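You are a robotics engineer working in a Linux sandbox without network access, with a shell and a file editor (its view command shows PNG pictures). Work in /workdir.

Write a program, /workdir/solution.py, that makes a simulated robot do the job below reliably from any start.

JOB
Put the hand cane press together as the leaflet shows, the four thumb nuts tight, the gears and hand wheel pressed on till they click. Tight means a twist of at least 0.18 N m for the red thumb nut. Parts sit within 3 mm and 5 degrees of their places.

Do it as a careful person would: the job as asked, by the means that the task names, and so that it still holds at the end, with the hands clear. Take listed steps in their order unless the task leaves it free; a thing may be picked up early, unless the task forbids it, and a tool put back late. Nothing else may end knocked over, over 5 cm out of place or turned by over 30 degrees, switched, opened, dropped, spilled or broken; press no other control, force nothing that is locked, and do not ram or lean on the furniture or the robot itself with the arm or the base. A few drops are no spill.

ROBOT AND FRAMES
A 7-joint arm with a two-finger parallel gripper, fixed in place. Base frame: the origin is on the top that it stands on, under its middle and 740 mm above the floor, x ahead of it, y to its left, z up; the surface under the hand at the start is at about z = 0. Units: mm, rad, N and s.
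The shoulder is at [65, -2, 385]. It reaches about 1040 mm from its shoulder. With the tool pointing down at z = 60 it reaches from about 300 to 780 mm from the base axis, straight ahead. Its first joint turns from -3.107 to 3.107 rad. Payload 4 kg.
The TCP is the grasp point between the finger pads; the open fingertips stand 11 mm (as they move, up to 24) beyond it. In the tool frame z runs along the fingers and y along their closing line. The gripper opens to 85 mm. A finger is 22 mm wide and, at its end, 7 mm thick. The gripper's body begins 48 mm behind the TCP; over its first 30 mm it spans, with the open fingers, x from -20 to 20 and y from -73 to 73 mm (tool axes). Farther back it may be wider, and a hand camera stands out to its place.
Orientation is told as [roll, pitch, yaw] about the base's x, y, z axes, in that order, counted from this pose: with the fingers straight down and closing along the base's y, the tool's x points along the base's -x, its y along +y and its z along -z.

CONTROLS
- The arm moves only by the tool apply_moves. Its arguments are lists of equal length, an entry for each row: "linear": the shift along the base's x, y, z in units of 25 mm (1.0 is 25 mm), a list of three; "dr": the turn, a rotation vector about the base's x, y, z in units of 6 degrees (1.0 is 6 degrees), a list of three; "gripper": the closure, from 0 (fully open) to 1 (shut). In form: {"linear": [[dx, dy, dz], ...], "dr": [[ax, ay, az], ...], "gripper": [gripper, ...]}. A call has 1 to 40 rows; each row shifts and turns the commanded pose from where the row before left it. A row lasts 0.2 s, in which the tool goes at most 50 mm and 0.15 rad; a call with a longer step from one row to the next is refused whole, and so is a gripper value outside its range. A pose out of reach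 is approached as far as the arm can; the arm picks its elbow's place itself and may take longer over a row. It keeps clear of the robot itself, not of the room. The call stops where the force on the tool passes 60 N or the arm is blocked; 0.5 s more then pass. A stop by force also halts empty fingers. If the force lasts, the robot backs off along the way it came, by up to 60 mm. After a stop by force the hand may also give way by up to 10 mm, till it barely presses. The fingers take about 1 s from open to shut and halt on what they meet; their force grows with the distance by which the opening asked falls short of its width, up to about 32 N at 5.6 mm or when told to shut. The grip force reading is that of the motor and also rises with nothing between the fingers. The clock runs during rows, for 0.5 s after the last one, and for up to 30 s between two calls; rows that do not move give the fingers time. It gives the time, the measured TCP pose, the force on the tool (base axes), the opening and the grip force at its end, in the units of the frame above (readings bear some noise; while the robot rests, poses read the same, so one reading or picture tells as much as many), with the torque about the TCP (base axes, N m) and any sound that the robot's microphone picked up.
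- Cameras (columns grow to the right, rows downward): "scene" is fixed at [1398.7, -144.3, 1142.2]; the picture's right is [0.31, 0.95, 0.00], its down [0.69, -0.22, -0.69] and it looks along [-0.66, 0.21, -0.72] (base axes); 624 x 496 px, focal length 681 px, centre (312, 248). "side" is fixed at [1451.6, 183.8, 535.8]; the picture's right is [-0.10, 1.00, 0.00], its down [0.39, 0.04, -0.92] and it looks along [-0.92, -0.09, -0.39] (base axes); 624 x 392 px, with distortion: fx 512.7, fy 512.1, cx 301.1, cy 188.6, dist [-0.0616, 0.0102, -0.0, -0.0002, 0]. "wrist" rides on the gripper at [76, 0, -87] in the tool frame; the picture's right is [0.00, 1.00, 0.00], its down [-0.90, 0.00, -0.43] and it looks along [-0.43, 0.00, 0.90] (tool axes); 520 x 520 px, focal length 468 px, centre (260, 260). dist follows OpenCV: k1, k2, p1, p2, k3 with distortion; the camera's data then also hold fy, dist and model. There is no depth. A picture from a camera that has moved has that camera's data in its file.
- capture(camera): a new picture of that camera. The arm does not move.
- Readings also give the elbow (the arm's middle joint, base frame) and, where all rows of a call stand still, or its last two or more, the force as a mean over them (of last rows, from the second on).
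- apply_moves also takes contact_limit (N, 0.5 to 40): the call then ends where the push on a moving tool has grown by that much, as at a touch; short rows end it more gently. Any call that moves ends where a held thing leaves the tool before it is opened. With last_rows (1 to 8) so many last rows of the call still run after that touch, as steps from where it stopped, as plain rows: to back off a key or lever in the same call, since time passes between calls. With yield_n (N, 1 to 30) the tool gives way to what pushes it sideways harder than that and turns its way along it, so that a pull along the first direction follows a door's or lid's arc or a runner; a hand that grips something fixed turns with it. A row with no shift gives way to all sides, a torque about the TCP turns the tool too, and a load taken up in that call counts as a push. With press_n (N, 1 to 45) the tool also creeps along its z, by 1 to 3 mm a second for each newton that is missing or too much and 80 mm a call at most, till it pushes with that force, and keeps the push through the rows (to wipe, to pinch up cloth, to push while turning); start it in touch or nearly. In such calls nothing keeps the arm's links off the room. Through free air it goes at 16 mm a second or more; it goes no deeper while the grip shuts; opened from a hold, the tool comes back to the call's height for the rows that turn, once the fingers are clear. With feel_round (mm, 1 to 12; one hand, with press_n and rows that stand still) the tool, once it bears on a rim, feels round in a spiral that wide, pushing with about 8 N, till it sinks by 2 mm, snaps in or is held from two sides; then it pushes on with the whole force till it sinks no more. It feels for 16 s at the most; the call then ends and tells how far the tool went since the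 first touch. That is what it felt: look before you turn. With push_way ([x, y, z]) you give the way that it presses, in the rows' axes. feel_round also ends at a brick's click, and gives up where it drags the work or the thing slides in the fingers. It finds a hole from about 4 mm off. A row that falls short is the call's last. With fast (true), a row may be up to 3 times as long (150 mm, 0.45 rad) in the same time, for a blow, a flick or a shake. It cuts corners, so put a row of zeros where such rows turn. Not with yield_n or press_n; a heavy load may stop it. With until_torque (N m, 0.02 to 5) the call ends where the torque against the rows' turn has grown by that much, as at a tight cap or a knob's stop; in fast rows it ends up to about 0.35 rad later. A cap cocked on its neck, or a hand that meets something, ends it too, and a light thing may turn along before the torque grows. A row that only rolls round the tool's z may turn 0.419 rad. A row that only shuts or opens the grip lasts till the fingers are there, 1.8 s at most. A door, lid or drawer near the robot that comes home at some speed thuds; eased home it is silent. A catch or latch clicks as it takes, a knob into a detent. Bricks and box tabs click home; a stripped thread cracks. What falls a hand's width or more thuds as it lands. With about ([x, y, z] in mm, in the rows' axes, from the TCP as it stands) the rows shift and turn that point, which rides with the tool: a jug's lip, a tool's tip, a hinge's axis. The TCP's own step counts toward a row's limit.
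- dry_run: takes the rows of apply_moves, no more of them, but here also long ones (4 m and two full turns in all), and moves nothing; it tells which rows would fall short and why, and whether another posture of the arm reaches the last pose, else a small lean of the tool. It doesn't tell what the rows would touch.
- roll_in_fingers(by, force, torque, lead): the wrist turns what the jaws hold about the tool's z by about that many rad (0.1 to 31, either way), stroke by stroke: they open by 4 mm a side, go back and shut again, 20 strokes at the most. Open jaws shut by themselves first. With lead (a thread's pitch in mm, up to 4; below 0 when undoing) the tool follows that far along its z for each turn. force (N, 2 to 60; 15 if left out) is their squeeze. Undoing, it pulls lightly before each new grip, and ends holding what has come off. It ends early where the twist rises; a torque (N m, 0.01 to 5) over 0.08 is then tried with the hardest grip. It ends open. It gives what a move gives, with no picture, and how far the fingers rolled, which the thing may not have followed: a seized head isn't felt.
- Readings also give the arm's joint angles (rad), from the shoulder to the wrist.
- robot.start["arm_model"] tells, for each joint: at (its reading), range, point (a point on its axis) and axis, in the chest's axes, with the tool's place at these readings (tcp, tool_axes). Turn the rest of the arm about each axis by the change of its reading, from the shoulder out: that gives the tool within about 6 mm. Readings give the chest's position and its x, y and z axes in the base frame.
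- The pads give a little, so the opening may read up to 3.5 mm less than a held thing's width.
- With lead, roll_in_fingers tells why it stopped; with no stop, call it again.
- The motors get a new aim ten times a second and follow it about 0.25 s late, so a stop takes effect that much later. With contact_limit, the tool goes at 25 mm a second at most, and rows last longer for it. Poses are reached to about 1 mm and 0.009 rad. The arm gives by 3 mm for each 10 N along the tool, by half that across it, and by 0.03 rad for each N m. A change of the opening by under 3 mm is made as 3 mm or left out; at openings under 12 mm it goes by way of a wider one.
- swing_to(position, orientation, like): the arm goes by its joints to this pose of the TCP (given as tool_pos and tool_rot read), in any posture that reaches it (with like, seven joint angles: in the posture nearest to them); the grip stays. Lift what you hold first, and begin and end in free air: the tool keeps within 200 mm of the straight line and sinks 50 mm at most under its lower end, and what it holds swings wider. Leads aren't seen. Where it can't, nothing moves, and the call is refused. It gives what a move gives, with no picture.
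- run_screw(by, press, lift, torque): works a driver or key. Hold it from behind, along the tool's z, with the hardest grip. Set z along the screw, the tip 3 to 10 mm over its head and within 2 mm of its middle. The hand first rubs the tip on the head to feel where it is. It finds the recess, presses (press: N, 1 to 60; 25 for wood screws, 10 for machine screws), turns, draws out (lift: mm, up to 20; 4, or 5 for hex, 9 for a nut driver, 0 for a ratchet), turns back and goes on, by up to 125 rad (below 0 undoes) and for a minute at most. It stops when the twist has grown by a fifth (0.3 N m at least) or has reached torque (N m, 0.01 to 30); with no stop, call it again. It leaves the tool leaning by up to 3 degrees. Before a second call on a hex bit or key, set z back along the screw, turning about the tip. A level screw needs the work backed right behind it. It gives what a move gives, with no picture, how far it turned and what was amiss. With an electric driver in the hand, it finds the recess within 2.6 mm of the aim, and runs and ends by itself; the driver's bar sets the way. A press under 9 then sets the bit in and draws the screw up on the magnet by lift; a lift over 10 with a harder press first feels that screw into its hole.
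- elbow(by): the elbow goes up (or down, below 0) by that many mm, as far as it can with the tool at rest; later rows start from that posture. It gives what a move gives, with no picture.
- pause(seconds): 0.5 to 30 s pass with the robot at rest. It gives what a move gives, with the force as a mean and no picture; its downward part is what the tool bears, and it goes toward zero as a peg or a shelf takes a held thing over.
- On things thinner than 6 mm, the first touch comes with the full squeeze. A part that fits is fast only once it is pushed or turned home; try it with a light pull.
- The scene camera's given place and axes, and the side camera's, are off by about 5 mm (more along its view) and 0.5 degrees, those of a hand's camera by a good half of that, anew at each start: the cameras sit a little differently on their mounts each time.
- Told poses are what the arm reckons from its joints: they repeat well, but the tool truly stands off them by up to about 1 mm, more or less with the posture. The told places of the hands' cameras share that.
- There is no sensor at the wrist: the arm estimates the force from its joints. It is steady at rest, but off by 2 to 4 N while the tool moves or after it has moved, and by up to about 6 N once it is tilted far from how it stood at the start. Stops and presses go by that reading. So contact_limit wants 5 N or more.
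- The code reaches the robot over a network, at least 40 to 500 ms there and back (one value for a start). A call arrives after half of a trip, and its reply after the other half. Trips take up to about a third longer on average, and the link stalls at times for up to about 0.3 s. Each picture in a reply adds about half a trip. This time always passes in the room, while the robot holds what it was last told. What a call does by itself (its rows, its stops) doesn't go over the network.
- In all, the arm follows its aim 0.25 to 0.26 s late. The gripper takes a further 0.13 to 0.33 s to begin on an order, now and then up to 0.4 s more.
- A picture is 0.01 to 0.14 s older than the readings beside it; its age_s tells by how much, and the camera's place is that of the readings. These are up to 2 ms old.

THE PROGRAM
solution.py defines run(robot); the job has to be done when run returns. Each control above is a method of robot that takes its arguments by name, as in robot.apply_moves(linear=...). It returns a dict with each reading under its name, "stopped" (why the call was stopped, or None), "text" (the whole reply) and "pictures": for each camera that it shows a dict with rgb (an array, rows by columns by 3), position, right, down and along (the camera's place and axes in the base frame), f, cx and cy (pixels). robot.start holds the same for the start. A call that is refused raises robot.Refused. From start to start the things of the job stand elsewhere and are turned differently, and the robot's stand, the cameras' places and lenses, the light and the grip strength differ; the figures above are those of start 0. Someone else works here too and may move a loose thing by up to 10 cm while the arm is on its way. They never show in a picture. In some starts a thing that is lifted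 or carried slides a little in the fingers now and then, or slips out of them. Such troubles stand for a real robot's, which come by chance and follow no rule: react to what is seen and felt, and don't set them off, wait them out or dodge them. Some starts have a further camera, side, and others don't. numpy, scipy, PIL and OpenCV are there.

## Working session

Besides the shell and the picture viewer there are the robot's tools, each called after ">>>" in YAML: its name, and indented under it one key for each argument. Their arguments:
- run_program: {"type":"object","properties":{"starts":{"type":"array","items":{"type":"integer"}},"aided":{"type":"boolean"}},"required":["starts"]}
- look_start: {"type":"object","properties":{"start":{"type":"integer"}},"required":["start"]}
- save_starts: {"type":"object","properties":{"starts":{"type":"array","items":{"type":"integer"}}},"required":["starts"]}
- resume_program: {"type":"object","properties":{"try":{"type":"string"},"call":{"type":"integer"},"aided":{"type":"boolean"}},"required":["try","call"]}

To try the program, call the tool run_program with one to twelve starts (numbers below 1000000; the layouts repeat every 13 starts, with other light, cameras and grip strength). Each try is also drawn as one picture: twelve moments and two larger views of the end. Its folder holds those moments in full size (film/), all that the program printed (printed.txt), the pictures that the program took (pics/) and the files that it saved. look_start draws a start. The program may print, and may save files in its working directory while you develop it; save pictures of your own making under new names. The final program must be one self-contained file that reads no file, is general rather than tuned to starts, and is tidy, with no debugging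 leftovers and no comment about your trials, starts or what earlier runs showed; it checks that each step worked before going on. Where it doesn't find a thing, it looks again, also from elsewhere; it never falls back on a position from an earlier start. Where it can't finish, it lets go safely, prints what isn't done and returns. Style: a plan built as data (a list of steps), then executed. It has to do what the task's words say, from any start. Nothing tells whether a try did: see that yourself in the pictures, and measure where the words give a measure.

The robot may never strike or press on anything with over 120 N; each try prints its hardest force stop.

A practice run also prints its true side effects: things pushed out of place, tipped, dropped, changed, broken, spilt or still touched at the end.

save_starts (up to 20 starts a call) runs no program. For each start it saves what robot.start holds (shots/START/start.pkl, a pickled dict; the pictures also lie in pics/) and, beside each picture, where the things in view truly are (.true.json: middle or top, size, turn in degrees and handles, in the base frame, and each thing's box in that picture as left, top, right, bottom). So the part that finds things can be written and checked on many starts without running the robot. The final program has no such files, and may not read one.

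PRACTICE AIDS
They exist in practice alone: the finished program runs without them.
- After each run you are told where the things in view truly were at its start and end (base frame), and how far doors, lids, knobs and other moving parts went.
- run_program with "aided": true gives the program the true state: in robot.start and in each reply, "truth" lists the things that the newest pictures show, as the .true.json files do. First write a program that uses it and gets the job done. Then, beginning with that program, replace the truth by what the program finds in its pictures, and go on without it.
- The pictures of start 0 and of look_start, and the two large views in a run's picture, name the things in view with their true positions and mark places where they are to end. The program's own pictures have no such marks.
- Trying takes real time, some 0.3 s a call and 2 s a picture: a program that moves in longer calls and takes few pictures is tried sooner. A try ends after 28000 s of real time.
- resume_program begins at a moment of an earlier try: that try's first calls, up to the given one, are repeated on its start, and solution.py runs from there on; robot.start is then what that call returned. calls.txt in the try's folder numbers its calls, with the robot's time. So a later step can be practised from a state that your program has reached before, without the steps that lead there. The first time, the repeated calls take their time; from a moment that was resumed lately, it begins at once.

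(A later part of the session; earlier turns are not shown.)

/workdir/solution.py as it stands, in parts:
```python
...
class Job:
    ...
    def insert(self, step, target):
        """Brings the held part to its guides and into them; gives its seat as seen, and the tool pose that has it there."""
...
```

>>> run_program:
  starts: [55,57,58,60,61,62]

```text
start 55: the program ran to its end; ended at 2843 s after 904 calls; force stops 0; side effects: none; picture: runs/039_start55/film.png
truly, at the start (base frame, mm): green cane press frame middle [506.0, 0.0, 95.0], turned -56.0 degrees; steel juice pan middle [255.0, -198.0, 20.0], turned 45.0 degrees; pulp sieve middle [351.0, -101.0, 19.0], turned 45.0 degrees; bronze bearing middle [303.0, -324.0, 18.0], turned -60.0 degrees; white spacer bearing middle [357.0, -272.0, 31.0], turned 45.0 degrees; black pressure bearing middle [396.0, -233.0, 27.0], turned 45.0 degrees; green yoke middle [418.0, -165.0, 14.0], turned 139.0 degrees; bronze bearing middle [372.0, -389.0, 18.0], turned -94.0 degrees; white spacer bearing middle [410.0, -325.0, 31.0], turned 45.0 degrees; black pressure bearing middle [449.0, -286.0, 27.0], turned 45.0 degrees; green yoke middle [482.0, -219.0, 14.0], turned 98.0 degrees; grooved short roller middle [734.0, 232.0, 30.0], turned 134.0 degrees; fluted long roller middle [688.0, 293.0, 30.0], turned 136.0 degrees; red thumb nut middle [900.0, 127.0, 16.0], turned -29.0 degrees; red thumb nut middle [774.0, 64.0, 16.0], turned -145.0 degrees; red thumb nut middle [710.0, 85.0, 16.0], turned -46.0 degrees
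truly, at the end (base frame, mm): green cane press frame middle [506.0, 0.0, 95.0], turned -56.0 degrees; steel juice pan middle [506.0, -1.0, 28.0], turned 125.0 degrees; pulp sieve middle [507.0, -1.0, 44.0], turned 124.0 degrees; bronze bearing middle [470.0, 53.0, 75.0], turned 124.0 degrees; white spacer bearing middle [470.0, 53.0, 108.0], turned 124.0 degrees; black pressure bearing middle [470.0, 54.0, 150.0], turned 124.0 degrees; green yoke middle [470.0, 53.0, 174.0], turned -56.0 degrees; bronze bearing middle [542.0, -53.0, 75.0], turned 124.0 degrees; white spacer bearing middle [542.0, -53.0, 108.0], turned -56.0 degrees; black pressure bearing middle [542.0, -53.0, 150.0], turned -56.0 degrees; green yoke middle [542.0, -53.0, 174.0], turned -56.0 degrees; grooved short roller middle [510.0, -6.0, 84.0], turned -152.0 degrees; fluted long roller middle [516.0, -16.0, 130.0], turned -170.0 degrees; red thumb nut middle [520.0, -68.0, 187.0], turned -87.0 degrees; red thumb nut middle [448.0, 38.0, 187.0], turned -133.0 degrees; red thumb nut middle [565.0, -38.0, 187.0], turned -59.0 degrees
thumb nut 4: the part left the fingers
thumb nut 4: the part is no longer where it was
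The press is put together.

start 57: the program ran to its end; ended at 3479 s after 1090 calls; force stops 0; side effects: none; picture: runs/039_start57/film.png
truly, at the start (base frame, mm): green cane press frame middle [416.0, 415.0, 95.0], turned -175.0 degrees; steel juice pan middle [270.0, 40.0, 20.0], turned 90.0 degrees; pulp sieve middle [264.0, 229.0, 19.0], turned 105.0 degrees; bronze bearing middle [376.0, -12.0, 18.0], turned 179.0 degrees; white spacer bearing middle [426.0, 279.0, 11.0], turned -7.0 degrees; black pressure bearing middle [367.0, 115.0, 27.0], turned -159.0 degrees; green yoke middle [430.0, 168.0, 14.0], turned 90.0 degrees; bronze bearing middle [443.0, 4.0, 18.0], turned 92.0 degrees; white spacer bearing middle [470.0, 60.0, 31.0], turned 90.0 degrees; black pressure bearing middle [458.0, 128.0, 27.0], turned 69.0 degrees; green yoke middle [530.0, 137.0, 11.0], turned 23.0 degrees; grooved short roller middle [305.0, 683.0, 30.0], turned 179.0 degrees; fluted long roller middle [230.0, 694.0, 30.0], turned -179.0 degrees; red thumb nut middle [401.0, 697.0, 16.0], turned -13.0 degrees; red thumb nut middle [329.0, 541.0, 8.0], turned -41.0 degrees; red thumb nut middle [464.0, 598.0, 16.0], turned -172.0 degrees
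truly, at the end (base frame, mm): green cane press frame middle [416.0, 415.0, 95.0], turned -175.0 degrees; steel juice pan middle [418.0, 415.0, 28.0], turned 4.0 degrees; pulp sieve middle [417.0, 415.0, 44.0], turned -176.0 degrees; bronze bearing middle [481.0, 421.0, 75.0], turned 5.0 degrees; white spacer bearing middle [481.0, 421.0, 108.0], turned 5.0 degrees; black pressure bearing middle [481.0, 421.0, 150.0], turned -175.0 degrees; green yoke middle [481.0, 421.0, 174.0], turned -175.0 degrees; bronze bearing middle [353.0, 410.0, 75.0], turned -175.0 degrees; white spacer bearing middle [353.0, 410.0, 108.0], turned -175.0 degrees; black pressure bearing middle [352.0, 410.0, 150.0], turned 5.0 degrees; green yoke middle [353.0, 409.0, 174.0], turned -175.0 degrees; grooved short roller middle [408.0, 414.0, 84.0], turned 88.0 degrees; fluted long roller middle [397.0, 414.0, 130.0], turned 85.0 degrees; red thumb nut middle [478.0, 447.0, 187.0], turned -131.0 degrees; red thumb nut middle [355.0, 383.0, 187.0], turned -51.0 degrees; red thumb nut middle [482.0, 393.0, 187.0], turned 84.0 degrees
black pressure bearing on the far side: the part left the fingers
brass gear: the part left the fingers
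The press is put together.

start 58: the program ran to its end; ended at 5392 s after 1550 calls; force stops 0; side effects: cp mid0 on the floor; picture: runs/039_start58/film.png
truly, at the start (base frame, mm): green cane press frame middle [417.0, 373.0, 95.0], turned -176.0 degrees; steel juice pan middle [314.0, -57.0, 20.0], turned 12.0 degrees; pulp sieve middle [320.0, 127.0, 19.0], turned 90.0 degrees; bronze bearing middle [445.0, -45.0, 18.0], turned 90.0 degrees; white spacer bearing middle [583.0, 129.0, 27.0], turned -61.0 degrees; black pressure bearing middle [424.0, 155.0, 27.0], turned -86.0 degrees; green yoke middle [480.0, 118.0, 14.0], turned 90.0 degrees; bronze bearing middle [580.0, 5.0, 15.0], turned 69.0 degrees; white spacer bearing middle [520.0, 10.0, 31.0], turned 90.0 degrees; black pressure bearing middle [520.0, 65.0, 27.0], turned 90.0 degrees; green yoke middle [512.0, 204.0, 11.0], turned 52.0 degrees; grooved short roller middle [355.0, 633.0, 30.0], turned 179.0 degrees; fluted long roller middle [280.0, 644.0, 30.0], turned -178.0 degrees; red thumb nut middle [541.0, 572.0, 16.0], turned -28.0 degrees; red thumb nut middle [462.0, 692.0, 16.0], turned -97.0 degrees; red thumb nut middle [486.0, 643.0, 16.0], turned -42.0 degrees
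truly, at the end (base frame, mm): green cane press frame middle [417.0, 373.0, 95.0], turned -176.0 degrees; steel juice pan middle [417.0, 373.0, 28.0], turned -176.0 degrees; pulp sieve middle [417.0, 373.0, 44.0], turned -177.0 degrees; bronze bearing middle [481.0, 377.0, 75.0], turned -176.0 degrees; white spacer bearing middle [326.0, 2056.0, -729.0], turned 30.0 degrees; black pressure bearing middle [424.0, 155.0, 27.0], turned -86.0 degrees; green yoke middle [480.0, 118.0, 14.0], turned 90.0 degrees; bronze bearing middle [354.0, 369.0, 75.0], turned -177.0 degrees; white spacer bearing middle [353.0, 369.0, 108.0], turned -176.0 degrees; black pressure bearing middle [520.0, 65.0, 27.0], turned 90.0 degrees; green yoke middle [512.0, 204.0, 11.0], turned 52.0 degrees; grooved short roller middle [409.0, 372.0, 84.0], turned 93.0 degrees; fluted long roller middle [280.0, 644.0, 30.0], turned -177.0 degrees; red thumb nut middle [541.0, 572.0, 16.0], turned -28.0 degrees; red thumb nut middle [462.0, 692.0, 16.0], turned -97.0 degrees; red thumb nut middle [486.0, 643.0, 16.0], turned -42.0 degrees
pulp sieve: the grip is not on the part
white spacer bearing on the drive side: the part left the fingers
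white spacer bearing on the far side: the part is not to be seen
white spacer bearing on the far side: the part is not to be seen
white spacer bearing on the far side: the part is not to be seen
white spacer bearing on the far side: the part is not to be seen
white spacer bearing on the far side: the part is not to be seen
white spacer bearing on the far side: the part is not to be seen
white spacer bearing on the far side: the part is not to be seen
white spacer bearing on the far side: the part is not to be seen
white spacer bearing on the far side: the part is not to be seen
gave up on the white spacer bearing on the far side
not done: white spacer bearing on the far side, fluted roller, black pressure bearing on the drive side, black pressure bearing on the far side, yoke on the drive side, yoke on the far side, thumb nut 1, thumb nut 2, thumb nut 3, thumb nut 4, brass gear, black gear, hand wheel

start 60: the program ran to its end; ended at 3404 s after 1134 calls; force stops 0; side effects: none; picture: runs/039_start60/film.png
truly, at the start (base frame, mm): green cane press frame middle [421.0, 399.0, 95.0], turned 15.0 degrees; steel juice pan middle [298.0, 4.0, 20.0], turned -136.0 degrees; pulp sieve middle [276.0, 194.0, 19.0], turned 14.0 degrees; bronze bearing middle [412.0, -3.0, 18.0], turned 161.0 degrees; white spacer bearing middle [468.0, -47.0, 23.0], turned 177.0 degrees; black pressure bearing middle [373.0, 130.0, 27.0], turned 142.0 degrees; green yoke middle [422.0, 181.0, 14.0], turned 90.0 degrees; bronze bearing middle [463.0, 18.0, 18.0], turned 90.0 degrees; white spacer bearing middle [462.0, 73.0, 31.0], turned 90.0 degrees; black pressure bearing middle [475.0, 120.0, 27.0], turned -154.0 degrees; green yoke middle [422.0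, 235.0, 14.0], turned 90.0 degrees; grooved short roller middle [304.0, 673.0, 30.0], turned -175.0 degrees; fluted long roller middle [228.0, 675.0, 30.0], turned -173.0 degrees; red thumb nut middle [452.0, 589.0, 16.0], turned 96.0 degrees; red thumb nut middle [498.0, 579.0, 16.0], turned -11.0 degrees; red thumb nut middle [399.0, 561.0, 16.0], turned 134.0 degrees
truly, at the end (base frame, mm): green cane press frame middle [421.0, 399.0, 95.0], turned 15.0 degrees; steel juice pan middle [422.0, 399.0, 28.0], turned -165.0 degrees; pulp sieve middle [422.0, 400.0, 44.0], turned 15.0 degrees; bronze bearing middle [359.0, 382.0, 75.0], turned 15.0 degrees; white spacer bearing middle [359.0, 383.0, 108.0], turned -165.0 degrees; black pressure bearing middle [359.0, 383.0, 150.0], turned 15.0 degrees; green yoke middle [360.0, 382.0, 174.0], turned 15.0 degrees; bronze bearing middle [483.0, 416.0, 75.0], turned 15.0 degrees; white spacer bearing middle [483.0, 416.0, 108.0], turned -165.0 degrees; black pressure bearing middle [483.0, 416.0, 150.0], turned -165.0 degrees; green yoke middle [483.0, 416.0, 174.0], turned 15.0 degrees; grooved short roller middle [429.0, 401.0, 84.0], turned -80.0 degrees; fluted long roller middle [440.0, 404.0, 130.0], turned -75.0 degrees; red thumb nut middle [367.0, 357.0, 187.0], turned -11.0 degrees; red thumb nut middle [352.0, 409.0, 187.0], turned -114.0 degrees; red thumb nut middle [476.0, 442.0, 187.0], turned 131.0 degrees
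bronze bearing on the drive side: the part left the fingers
yoke on the far side: the part left the fingers
The press is put together.

start 61: the program ran to its end; ended at 2907 s after 949 calls; force stops 0; side effects: none; picture: runs/039_start61/film.png
truly, at the start (base frame, mm): green cane press frame middle [578.0, 24.0, 95.0], turned -41.0 degrees; steel juice pan middle [228.0, -270.0, 19.0], turned 117.0 degrees; pulp sieve middle [355.0, -109.0, 19.0], turned 46.0 degrees; bronze bearing middle [332.0, -354.0, 18.0], turned 129.0 degrees; white spacer bearing middle [522.0, -161.0, 27.0], turned 138.0 degrees; black pressure bearing middle [348.0, -219.0, 27.0], turned -35.0 degrees; green yoke middle [413.0, -160.0, 14.0], turned 135.0 degrees; bronze bearing middle [379.0, -372.0, 18.0], turned 46.0 degrees; white spacer bearing middle [417.0, -333.0, 31.0], turned 46.0 degrees; black pressure bearing middle [455.0, -293.0, 27.0], turned 46.0 degrees; green yoke middle [541.0, -263.0, 14.0], turned -129.0 degrees; grooved short roller middle [734.0, 232.0, 30.0], turned 134.0 degrees; fluted long roller middle [688.0, 293.0, 30.0], turned 136.0 degrees; red thumb nut middle [773.0, 36.0, 16.0], turned 171.0 degrees; red thumb nut middle [846.0, 56.0, 16.0], turned -115.0 degrees; red thumb nut middle [944.0, 134.0, 11.0], turned -70.0 degrees
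truly, at the end (base frame, mm): green cane press frame middle [578.0, 24.0, 95.0], turned -41.0 degrees; steel juice pan middle [578.0, 24.0, 28.0], turned 139.0 degrees; pulp sieve middle [579.0, 24.0, 44.0], turned 138.0 degrees; bronze bearing middle [530.0, 67.0, 75.0], turned -42.0 degrees; white spacer bearing middle [530.0, 67.0, 108.0], turned -42.0 degrees; black pressure bearing middle [530.0, 67.0, 150.0], turned 138.0 degrees; green yoke middle [530.0, 66.0, 174.0], turned -42.0 degrees; bronze bearing middle [626.0, -19.0, 75.0], turned -42.0 degrees; white spacer bearing middle [626.0, -19.0, 108.0], turned -42.0 degrees; black pressure bearing middle [626.0, -18.0, 150.0], turned -42.0 degrees; green yoke middle [626.0, -19.0, 174.0], turned 138.0 degrees; grooved short roller middle [584.0, 18.0, 84.0], turned -138.0 degrees; fluted long roller middle [591.0, 12.0, 130.0], turned -158.0 degrees; red thumb nut middle [644.0, 2.0, 187.0], turned 26.0 degrees; red thumb nut middle [608.0, -38.0, 187.0], turned 90.0 degrees; red thumb nut middle [548.0, 87.0, 187.0], turned -168.0 degrees
pulp sieve: the part is no longer where it was
The press is put together.

start 62: the program ran to its end; ended at 2666 s after 811 calls; force stops 0; side effects: none; picture: runs/039_start62/film.png
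truly, at the start (base frame, mm): green cane press frame middle [410.0, -361.0, 95.0], turned -169.0 degrees; steel juice pan middle [-1.0, -276.0, 20.0], turned -79.0 degrees; pulp sieve middle [177.0, -270.0, 19.0], turned 0.0 degrees; bronze bearing middle [5.0, -395.0, 18.0], turned 0.0 degrees; white spacer bearing middle [60.0, -395.0, 31.0], turned 0.0 degrees; black pressure bearing middle [164.0, -355.0, 27.0], turned -178.0 degrees; green yoke middle [168.0, -430.0, 14.0], turned 0.0 degrees; bronze bearing middle [5.0, -470.0, 18.0], turned 0.0 degrees; white spacer bearing middle [60.0, -470.0, 31.0], turned 0.0 degrees; black pressure bearing middle [115.0, -470.0, 27.0], turned 0.0 degrees; green yoke middle [18.0, -528.0, 11.0], turned 110.0 degrees; grooved short roller middle [683.0, -305.0, 30.0], turned 89.0 degrees; fluted long roller middle [694.0, -230.0, 30.0], turned 91.0 degrees; red thumb nut middle [566.0, -341.0, 16.0], turned 89.0 degrees; red thumb nut middle [542.0, -510.0, 8.0], turned -97.0 degrees; red thumb nut middle [593.0, -526.0, 9.0], turned -16.0 degrees
truly, at the end (base frame, mm): green cane press frame middle [410.0, -361.0, 95.0], turned -169.0 degrees; steel juice pan middle [411.0, -362.0, 28.0], turned 11.0 degrees; pulp sieve middle [410.0, -362.0, 44.0], turned 11.0 degrees; bronze bearing middle [473.0, -348.0, 75.0], turned -169.0 degrees; white spacer bearing middle [473.0, -348.0, 108.0], turned -169.0 degrees; black pressure bearing middle [473.0, -348.0, 150.0], turned 11.0 degrees; green yoke middle [473.0, -348.0, 174.0], turned -169.0 degrees; bronze bearing middle [347.0, -374.0, 75.0], turned 11.0 degrees; white spacer bearing middle [347.0, -374.0, 108.0], turned 11.0 degrees; black pressure bearing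 middle [347.0, -374.0, 150.0], turned 12.0 degrees; green yoke middle [348.0, -374.0, 174.0], turned -168.0 degrees; grooved short roller middle [402.0, -363.0, 84.0], turned 95.0 degrees; fluted long roller middle [393.0, -365.0, 130.0], turned 90.0 degrees; red thumb nut middle [353.0, -400.0, 187.0], turned 62.0 degrees; red thumb nut middle [342.0, -347.0, 187.0], turned 50.0 degrees; red thumb nut middle [478.0, -375.0, 187.0], turned -51.0 degrees
The press is put together.
```

>>> run_program:
  starts: [52,53,54,56,59,64]

```text
start 52: the program ran to its end; ended at 2685 s after 910 calls; force stops 0; side effects: none; picture: runs/040_start52/film.png
truly, at the start (base frame, mm): green cane press frame middle [498.0, 237.0, 95.0], turned -107.0 degrees; steel juice pan middle [708.0, -159.0, 20.0], turned 64.0 degrees; pulp sieve middle [561.0, -38.0, 19.0], turned 135.0 degrees; bronze bearing middle [771.0, -71.0, 18.0], turned 135.0 degrees; white spacer bearing middle [732.0, -32.0, 31.0], turned 135.0 degrees; black pressure bearing middle [693.0, 7.0, 27.0], turned 135.0 degrees; green yoke middle [680.0, 69.0, 14.0], turned 135.0 degrees; bronze bearing middle [609.0, 122.0, 14.0], turned -69.0 degrees; white spacer bearing middle [785.0, 21.0, 31.0], turned 135.0 degrees; black pressure bearing middle [763.0, 77.0, 27.0], turned 30.0 degrees; green yoke middle [710.0, 180.0, 6.0], turned -131.0 degrees; grooved short roller middle [228.0, 345.0, 30.0], turned -136.0 degrees; fluted long roller middle [167.0, 299.0, 30.0], turned -134.0 degrees; red thumb nut middle [255.0, 417.0, 16.0], turned -111.0 degrees; red thumb nut middle [410.0, 376.0, 16.0], turned -24.0 degrees; red thumb nut middle [347.0, 534.0, 11.0], turned 180.0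 degrees
truly, at the end (base frame, mm): green cane press frame middle [498.0, 238.0, 95.0], turned -107.0 degrees; steel juice pan middle [499.0, 238.0, 28.0], turned -106.0 degrees; pulp sieve middle [499.0, 237.0, 44.0], turned 73.0 degrees; bronze bearing middle [517.0, 299.0, 75.0], turned 73.0 degrees; white spacer bearing middle [480.0, 176.0, 108.0], turned 74.0 degrees; black pressure bearing middle [480.0, 176.0, 150.0], turned -106.0 degrees; green yoke middle [480.0, 177.0, 174.0], turned -106.0 degrees; bronze bearing middle [480.0, 176.0, 75.0], turned -106.0 degrees; white spacer bearing middle [517.0, 299.0, 108.0], turned 73.0 degrees; black pressure bearing middle [517.0, 299.0, 150.0], turned 73.0 degrees; green yoke middle [517.0, 299.0, 174.0], turned 74.0 degrees; grooved short roller middle [496.0, 229.0, 84.0], turned 157.0 degrees; fluted long roller middle [494.0, 220.0, 130.0], turned 163.0 degrees; red thumb nut middle [454.0, 184.0, 187.0], turned -142.0 degrees; red thumb nut middle [491.0, 307.0, 187.0], turned -60.0 degrees; red thumb nut middle [542.0, 291.0, 187.0], turned 122.0 degrees
bronze bearing on the drive side: the part is no longer where it was
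The press is put together.

start 53: the program ran to its end; ended at 3240 s after 1082 calls; force stops 0; side effects: none; picture: runs/040_start53/film.png
truly, at the start (base frame, mm): green cane press frame middle [338.0, -288.0, 95.0], turned 112.0 degrees; steel juice pan middle [-60.0, -244.0, 20.0], turned -95.0 degrees; pulp sieve middle [127.0, -220.0, 19.0], turned 0.0 degrees; bronze bearing middle [-45.0, -345.0, 18.0], turned 0.0 degrees; white spacer bearing middle [10.0, -345.0, 31.0], turned 0.0 degrees; black pressure bearing middle [65.0, -345.0, 27.0], turned 0.0 degrees; green yoke middle [118.0, -380.0, 14.0], turned 0.0 degrees; bronze bearing middle [-45.0, -420.0, 18.0], turned 0.0 degrees; white spacer bearing middle [10.0, -420.0, 31.0], turned 0.0 degrees; black pressure bearing middle [65.0, -420.0, 27.0], turned 0.0 degrees; green yoke middle [172.0, -380.0, 14.0], turned 0.0 degrees; grooved short roller middle [629.0, -243.0, 30.0], turned 90.0 degrees; fluted long roller middle [638.0, -168.0, 30.0], turned 92.0 degrees; red thumb nut middle [502.0, -401.0, 12.0], turned 61.0 degrees; red thumb nut middle [570.0, -424.0, 16.0], turned -1.0 degrees; red thumb nut middle [697.0, -479.0, 8.0], turned -121.0 degrees
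truly, at the end (base frame, mm): green cane press frame middle [338.0, -288.0, 95.0], turned 112.0 degrees; steel juice pan middle [337.0, -288.0, 28.0], turned 112.0 degrees; pulp sieve middle [338.0, -288.0, 44.0], turned 112.0 degrees; bronze bearing middle [363.0, -347.0, 75.0], turned -67.0 degrees; white spacer bearing middle [363.0, -347.0, 108.0], turned 112.0 degrees; black pressure bearing middle [363.0, -348.0, 150.0], turned -68.0 degrees; green yoke middle [363.0, -347.0, 174.0], turned 113.0 degrees; bronze bearing middle [314.0, -229.0, 75.0], turned 113.0 degrees; white spacer bearing middle [314.0, -229.0, 108.0], turned 113.0 degrees; black pressure bearing middle [314.0, -229.0, 150.0], turned -68.0 degrees; green yoke middle [314.0, -229.0, 174.0], turned 112.0 degrees; grooved short roller middle [335.0, -280.0, 84.0], turned 16.0 degrees; fluted long roller middle [332.0, -272.0, 130.0], turned -158.0 degrees; red thumb nut middle [338.0, -357.0, 187.0], turned -103.0 degrees; red thumb nut middle [289.0, -239.0, 187.0], turned -177.0 degrees; red thumb nut middle [339.0, -219.0, 187.0], turned 169.0 degrees
juice pan: the part left the fingers
juice pan: the part left the fingers
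pulp sieve: the part is no longer where it was
black pressure bearing on the far side: the part left the fingers
The press is put together.

start 54: the program ran to its end; ended at 2701 s after 937 calls; force stops 0; side effects: none; picture: runs/040_start54/film.png
truly, at the start (base frame, mm): green cane press frame middle [577.0, -86.0, 95.0], turned -42.0 degrees; steel juice pan middle [255.0, -269.0, 20.0], turned 45.0 degrees; pulp sieve middle [352.0, -172.0, 19.0], turned 45.0 degrees; bronze bearing middle [294.0, -379.0, 18.0], turned 7.0 degrees; white spacer bearing middle [330.0, -331.0, 31.0], turned 129.0 degrees; black pressure bearing middle [396.0, -304.0, 27.0], turned 45.0 degrees; green yoke middle [437.0, -284.0, 14.0], turned 55.0 degrees; bronze bearing middle [458.0, -198.0, 18.0], turned -24.0 degrees; white spacer bearing middle [420.0, -413.0, 31.0], turned 113.0 degrees; black pressure bearing middle [449.0, -357.0, 27.0], turned 45.0 degrees; green yoke middle [581.0, -289.0, 11.0], turned -107.0 degrees; grooved short roller middle [734.0, 162.0, 30.0], turned 134.0 degrees; fluted long roller middle [688.0, 222.0, 30.0], turned 137.0 degrees; red thumb nut middle [848.0, 87.0, 16.0], turned -102.0 degrees; red thumb nut middle [809.0, 138.0, 16.0], turned 107.0 degrees; red thumb nut middle [785.0, -76.0, 9.0], turned -54.0 degrees
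truly, at the end (base frame, mm): green cane press frame middle [577.0, -86.0, 95.0], turned -42.0 degrees; steel juice pan middle [577.0, -86.0, 28.0], turned -42.0 degrees; pulp sieve middle [576.0, -86.0, 44.0], turned -42.0 degrees; bronze bearing middle [529.0, -42.0, 75.0], turned -42.0 degrees; white spacer bearing middle [529.0, -42.0, 108.0], turned -43.0 degrees; black pressure bearing middle [529.0, -42.0, 150.0], turned -43.0 degrees; green yoke middle [529.0, -43.0, 174.0], turned -42.0 degrees; bronze bearing middle [624.0, -128.0, 75.0], turned 137.0 degrees; white spacer bearing middle [624.0, -129.0, 108.0], turned 137.0 degrees; black pressure bearing middle [624.0, -129.0, 150.0], turned -43.0 degrees; green yoke middle [624.0, -129.0, 174.0], turned -42.0 degrees; grooved short roller middle [582.0, -90.0, 84.0], turned -139.0 degrees; fluted long roller middle [589.0, -98.0, 130.0], turned 113.0 degrees; red thumb nut middle [606.0, -149.0, 187.0], turned 103.0 degrees; red thumb nut middle [511.0, -63.0, 187.0], turned -22.0 degrees; red thumb nut middle [642.0, -109.0, 187.0], turned -4.0 degrees
pulp sieve: the part is no longer where it was
The press is put together.

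start 56: the program ran to its end; ended at 2553 s after 860 calls; force stops 0; side effects: none; picture: runs/040_start56/film.png
truly, at the start (base frame, mm): green cane press frame middle [578.0, -54.0, 95.0], turned -129.0 degrees; steel juice pan middle [187.0, -261.0, 20.0], turned 10.0 degrees; pulp sieve middle [357.0, -104.0, 19.0], turned 151.0 degrees; bronze bearing middle [284.0, -359.0, 18.0], turned 99.0 degrees; white spacer bearing middle [322.0, -308.0, 31.0], turned 45.0 degrees; black pressure bearing middle [368.0, -279.0, 27.0], turned -159.0 degrees; green yoke middle [423.0, -256.0, 14.0], turned 45.0 degrees; bronze bearing middle [346.0, -416.0, 18.0], turned 128.0 degrees; white spacer bearing middle [375.0, -361.0, 31.0], turned 45.0 degrees; black pressure bearing middle [414.0, -322.0, 27.0], turned 45.0 degrees; green yoke middle [513.0, -235.0, 12.0], turned 169.0 degrees; grooved short roller middle [699.0, 197.0, 30.0], turned 134.0 degrees; fluted long roller middle [653.0, 257.0, 30.0], turned 136.0 degrees; red thumb nut middle [775.0, -37.0, 9.0], turned -34.0 degrees; red thumb nut middle [767.0, 70.0, 16.0], turned 45.0 degrees; red thumb nut middle [791.0, 127.0, 16.0], turned 28.0 degrees
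truly, at the end (base frame, mm): green cane press frame middle [578.0, -54.0, 95.0], turned -129.0 degrees; steel juice pan middle [578.0, -53.0, 28.0], turned 51.0 degrees; pulp sieve middle [578.0, -53.0, 44.0], turned 51.0 degrees; bronze bearing middle [618.0, -3.0, 75.0], turned 51.0 degrees; white spacer bearing middle [618.0, -3.0, 108.0], turned 51.0 degrees; black pressure bearing middle [618.0, -3.0, 150.0], turned -129.0 degrees; green yoke middle [617.0, -3.0, 174.0], turned -129.0 degrees; bronze bearing middle [538.0, -103.0, 75.0], turned -129.0 degrees; white spacer bearing middle [537.0, -104.0, 108.0], turned 52.0 degrees; black pressure bearing middle [538.0, -104.0, 150.0], turned 51.0 degrees; green yoke middle [538.0, -103.0, 174.0], turned -129.0 degrees; grooved short roller middle [572.0, -60.0, 84.0], turned 135.0 degrees; fluted long roller middle [566.0, -67.0, 130.0], turned 104.0 degrees; red thumb nut middle [639.0, -21.0, 187.0], turned 156.0 degrees; red thumb nut middle [559.0, -121.0, 187.0], turned 170.0 degrees; red thumb nut middle [517.0, -87.0, 187.0], turned -111.0 degrees
The press is put together.

start 59: the program ran to its end; ended at 2919 s after 905 calls; force stops 0; side effects: none; picture: runs/040_start59/film.png
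truly, at the start (base frame, mm): green cane press frame middle [490.0, -9.0, 95.0], turned 89.0 degrees; steel juice pan middle [215.0, -236.0, 20.0], turned 43.0 degrees; pulp sieve middle [316.0, -143.0, 19.0], turned 43.0 degrees; bronze bearing middle [527.0, -298.0, 15.0], turned 14.0 degrees; white spacer bearing middle [272.0, -351.0, 31.0], turned -25.0 degrees; black pressure bearing middle [339.0, -272.0, 27.0], turned -74.0 degrees; green yoke middle [417.0, -267.0, 14.0], turned 43.0 degrees; bronze bearing middle [311.0, -388.0, 18.0], turned -32.0 degrees; white spacer bearing middle [365.0, -370.0, 31.0], turned 43.0 degrees; black pressure bearing middle [417.0, -360.0, 27.0], turned -127.0 degrees; green yoke middle [448.0, -203.0, 14.0], turned -132.0 degrees; grooved short roller middle [699.0, 197.0, 30.0], turned 134.0 degrees; fluted long roller middle [653.0, 257.0, 30.0], turned 136.0 degrees; red thumb nut middle [868.0, 88.0, 16.0], turned 113.0 degrees; red thumb nut middle [779.0, 140.0, 16.0], turned -16.0 degrees; red thumb nut middle [759.0, -59.0, 8.0], turned 116.0 degrees
truly, at the end (base frame, mm): green cane press frame middle [490.0, -9.0, 95.0], turned 89.0 degrees; steel juice pan middle [490.0, -10.0, 28.0], turned 88.0 degrees; pulp sieve middle [490.0, -9.0, 44.0], turned 88.0 degrees; bronze bearing middle [492.0, 55.0, 75.0], turned -91.0 degrees; white spacer bearing middle [491.0, 55.0, 108.0], turned 89.0 degrees; black pressure bearing middle [488.0, -74.0, 150.0], turned -91.0 degrees; green yoke middle [492.0, 55.0, 174.0], turned 89.0 degrees; bronze bearing middle [489.0, -74.0, 75.0], turned 89.0 degrees; white spacer bearing middle [489.0, -74.0, 108.0], turned 89.0 degrees; black pressure bearing middle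 [491.0, 55.0, 150.0], turned -91.0 degrees; green yoke middle [489.0, -73.0, 174.0], turned -91.0 degrees; grooved short roller middle [490.0, -1.0, 84.0], turned -7.0 degrees; fluted long roller middle [490.0, 9.0, 130.0], turned -10.0 degrees; red thumb nut middle [519.0, 54.0, 187.0], turned -175.0 degrees; red thumb nut middle [461.0, -73.0, 187.0], turned 140.0 degrees; red thumb nut middle [515.0, -74.0, 187.0], turned -123.0 degrees
thumb nut 3: the part left the fingers
The press is put together.

start 64: the program ran to its end; ended at 2784 s after 933 calls; force stops 0; side effects: none; picture: runs/040_start64/film.png
truly, at the start (base frame, mm): green cane press frame middle [510.0, 82.0, 95.0], turned -123.0 degrees; steel juice pan middle [168.0, -152.0, 20.0], turned -42.0 degrees; pulp sieve middle [332.0, -6.0, 19.0], turned 51.0 degrees; bronze bearing middle [254.0, -265.0, 18.0], turned -7.0 degrees; white spacer bearing middle [426.0, -256.0, 28.0], turned -165.0 degrees; black pressure bearing middle [308.0, -159.0, 27.0], turned -49.0 degrees; green yoke middle [387.0, -150.0, 14.0], turned 45.0 degrees; bronze bearing middle [301.0, -293.0, 18.0], turned 45.0 degrees; white spacer bearing middle [359.0, -281.0, 31.0], turned 116.0 degrees; black pressure bearing middle [378.0, -216.0, 27.0], turned 45.0 degrees; green yoke middle [497.0, -137.0, 11.0], turned 74.0 degrees; grooved short roller middle [663.0, 303.0, 30.0], turned 134.0 degrees; fluted long roller middle [618.0, 363.0, 30.0], turned 137.0 degrees; red thumb nut middle [707.0, 58.0, 8.0], turned 77.0 degrees; red thumb nut middle [738.0, 253.0, 16.0], turned -100.0 degrees; red thumb nut middle [822.0, 153.0, 11.0], turned 154.0 degrees
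truly, at the end (base frame, mm): green cane press frame middle [510.0, 82.0, 95.0], turned -123.0 degrees; steel juice pan middle [511.0, 82.0, 28.0], turned 57.0 degrees; pulp sieve middle [510.0, 83.0, 44.0], turned 56.0 degrees; bronze bearing middle [545.0, 136.0, 75.0], turned -123.0 degrees; white spacer bearing middle [475.0, 29.0, 108.0], turned 57.0 degrees; black pressure bearing middle [545.0, 136.0, 150.0], turned -123.0 degrees; green yoke middle [546.0, 136.0, 174.0], turned -123.0 degrees; bronze bearing middle [475.0, 29.0, 75.0], turned -123.0 degrees; white spacer bearing middle [545.0, 136.0, 108.0], turned -123.0 degrees; black pressure bearing middle [475.0, 29.0, 150.0], turned 57.0 degrees; green yoke middle [476.0, 29.0, 174.0], turned -123.0 degrees; grooved short roller middle [506.0, 75.0, 84.0], turned 140.0 degrees; fluted long roller middle [500.0, 67.0, 130.0], turned -23.0 degrees; red thumb nut middle [498.0, 14.0, 187.0], turned 81.0 degrees; red thumb nut middle [568.0, 121.0, 187.0], turned -35.0 degrees; red thumb nut middle [523.0, 151.0, 187.0], turned 14.0 degrees
The press is put together.
```

```bash
cd /workdir; md5sum solution.py; cat > dev/ends.py <<'E'
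import glob,os,sys; sys.path.insert(0,'/workdir/dev')
import cv2,numpy as np
ims=[]
for d in sys.argv[1:]:
    fs=sorted(glob.glob(d+'/pics/*_wrist.png'),key=lambda f:int(os.path.basename(f).split('_')[0]))[-2:]
    for f in fs:
        i=cv2.resize(cv2.imread(f),(300,300),interpolation=cv2.INTER_AREA); cv2.putText(i,d.split('_')[-1],(3,16),0,0.6,(0,255,255),2); ims.append(i)
while len(ims)%6: ims.append(ims[0]*0)
cv2.imwrite('/workdir/v/a.png',np.vstack([np.hstack(ims[k:k+6]) for k in range(0,len(ims),6)]))
E
python3 dev/ends.py $(ls -d runs/039_* runs/040_* | grep -v 58); ls runs/039_start58/film; awk 'NR>=255 && NR<=345 {printf "%s:%s:%s ", $1, int($2), substr($4,1,1)}' runs/039_start58/calls.txt; grep -n pause runs/039_start58/calls.txt
```

```text
61804f96cf595b1c0104b6dbcae6382e  solution.py
00_0s.png
01_106s.png
02_231s.png
03_466s.png
04_908s.png
05_1269s.png
06_1767s.png
07_2205s.png
08_3032s.png
09_4163s.png
10_4628s.png
11_5392s.png
255:632:a 256:634:a 257:639:s 258:640:a 259:640:c 260:650:s 261:651:a 262:651:c 263:652:a 264:655:s 265:656:a 266:656:c 267:668:s 268:669:a 269:669:c 270:674:a 271:681:s 272:683:a 273:683:c 274:684:a 275:686:a 276:688:a 277:689:a 278:692:a 279:698:s 280:699:a 281:700:c 282:700:a 283:705:a 284:705:c 285:707:a 286:708:a 287:710:a 288:711:a 289:713:a 290:714:a 291:716:a 292:716:c 293:717:a 294:727:s 295:729:a 296:729:c 297:730:a 298:731:a 299:734:s 300:736:a 301:736:c 302:737:a 303:745:s 304:746:a 305:746:c 306:754:a 307:755:a 308:761:s 309:763:a 310:763:c 311:764:a 312:766:a 313:767:a 314:769:a 315:771:a 316:773:p 317:774:a 318:776:a 319:780:s 320:781:a 321:781:c 322:789:s 323:790:a 324:790:c 325:801:s 326:802:a 327:802:c 328:805:s 329:806:a 330:806:c 331:814:s 332:815:a 333:815:c 334:825:s 335:826:a 336:826:c 337:838:s 338:839:a 339:839:c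 340:849:s 341:850:a 342:850:c 343:853:s 344:854:a 345:854:c 316:316 773.1 s pause
```

View /workdir/v/a.png

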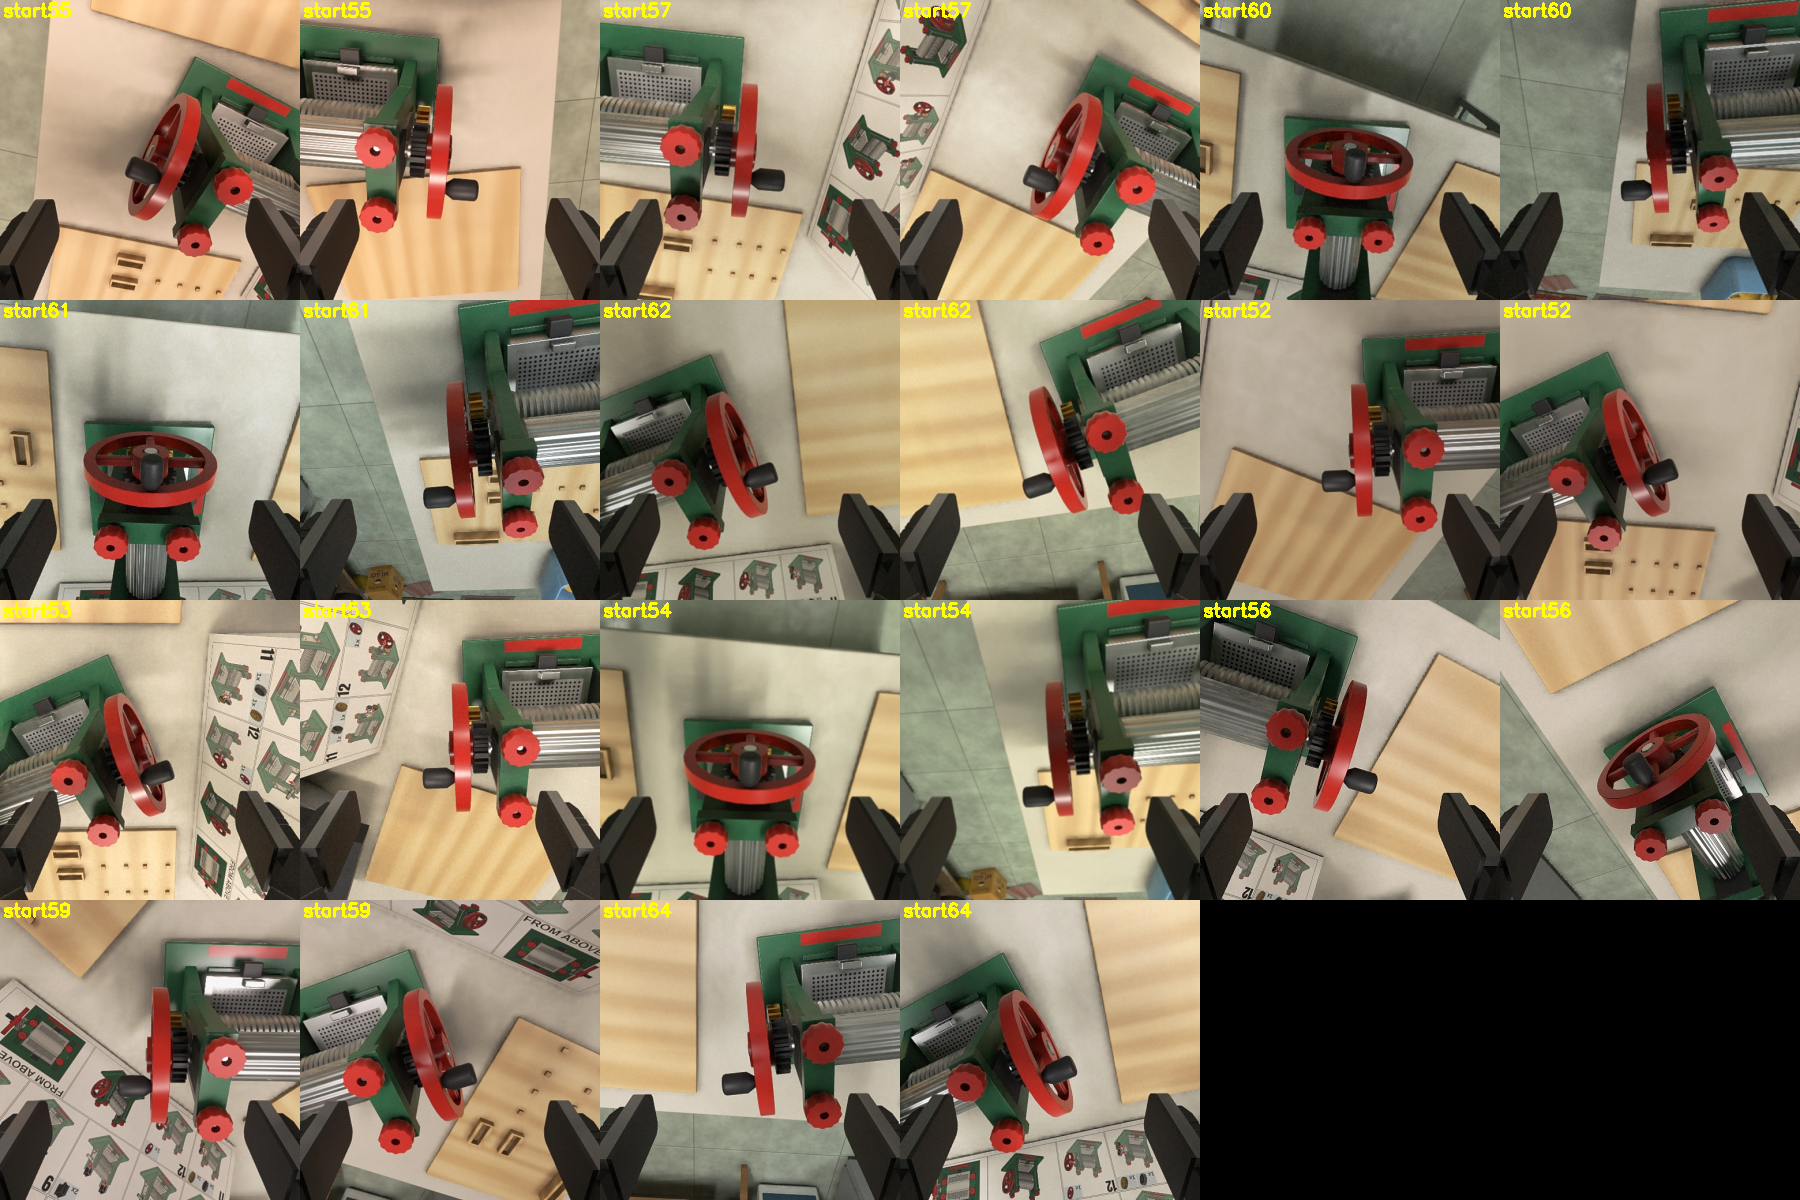

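View /workdir/runs/039_start58/film.png

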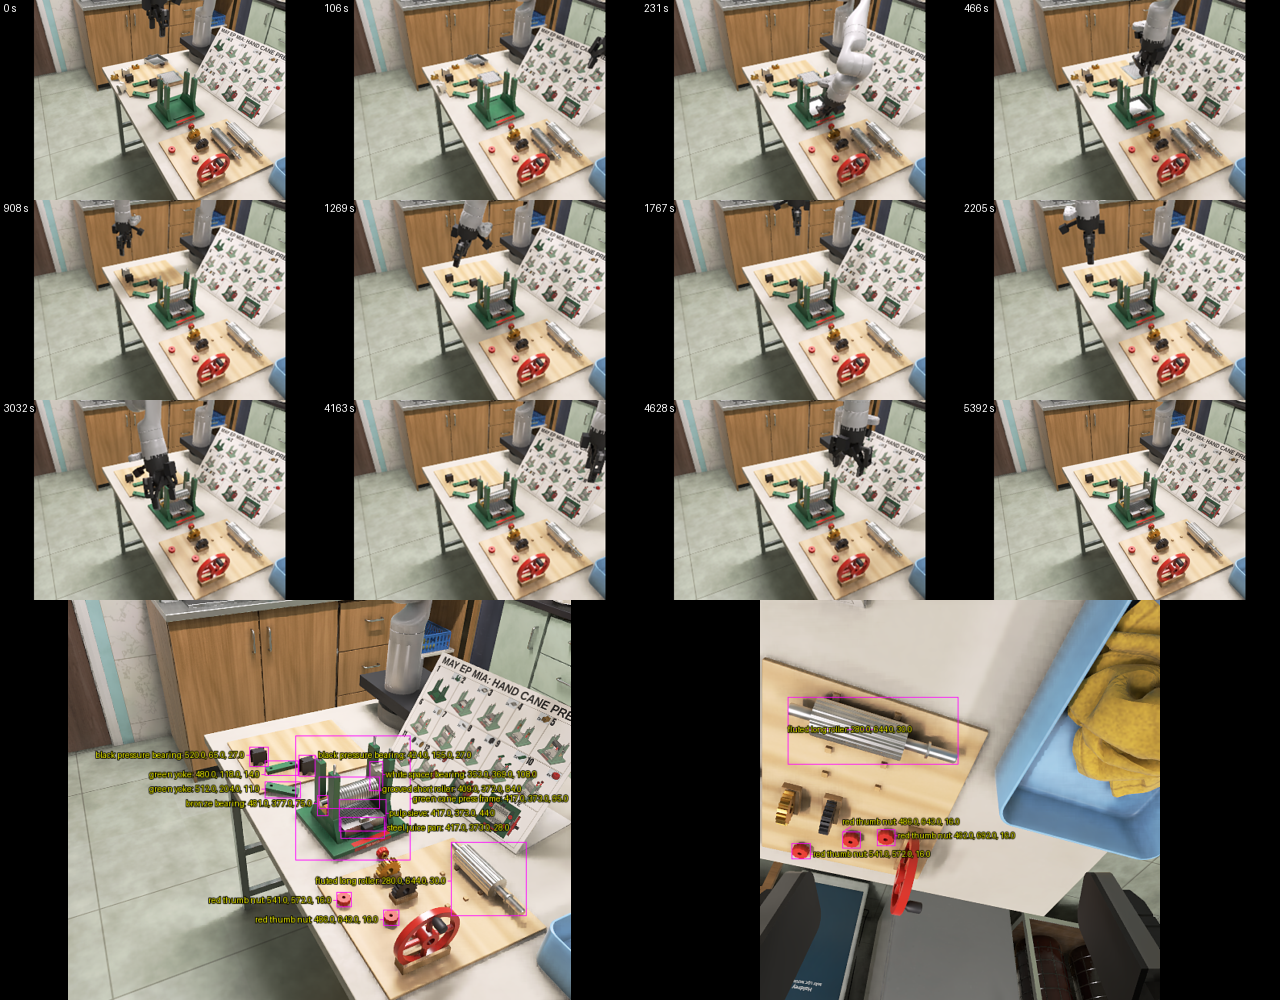

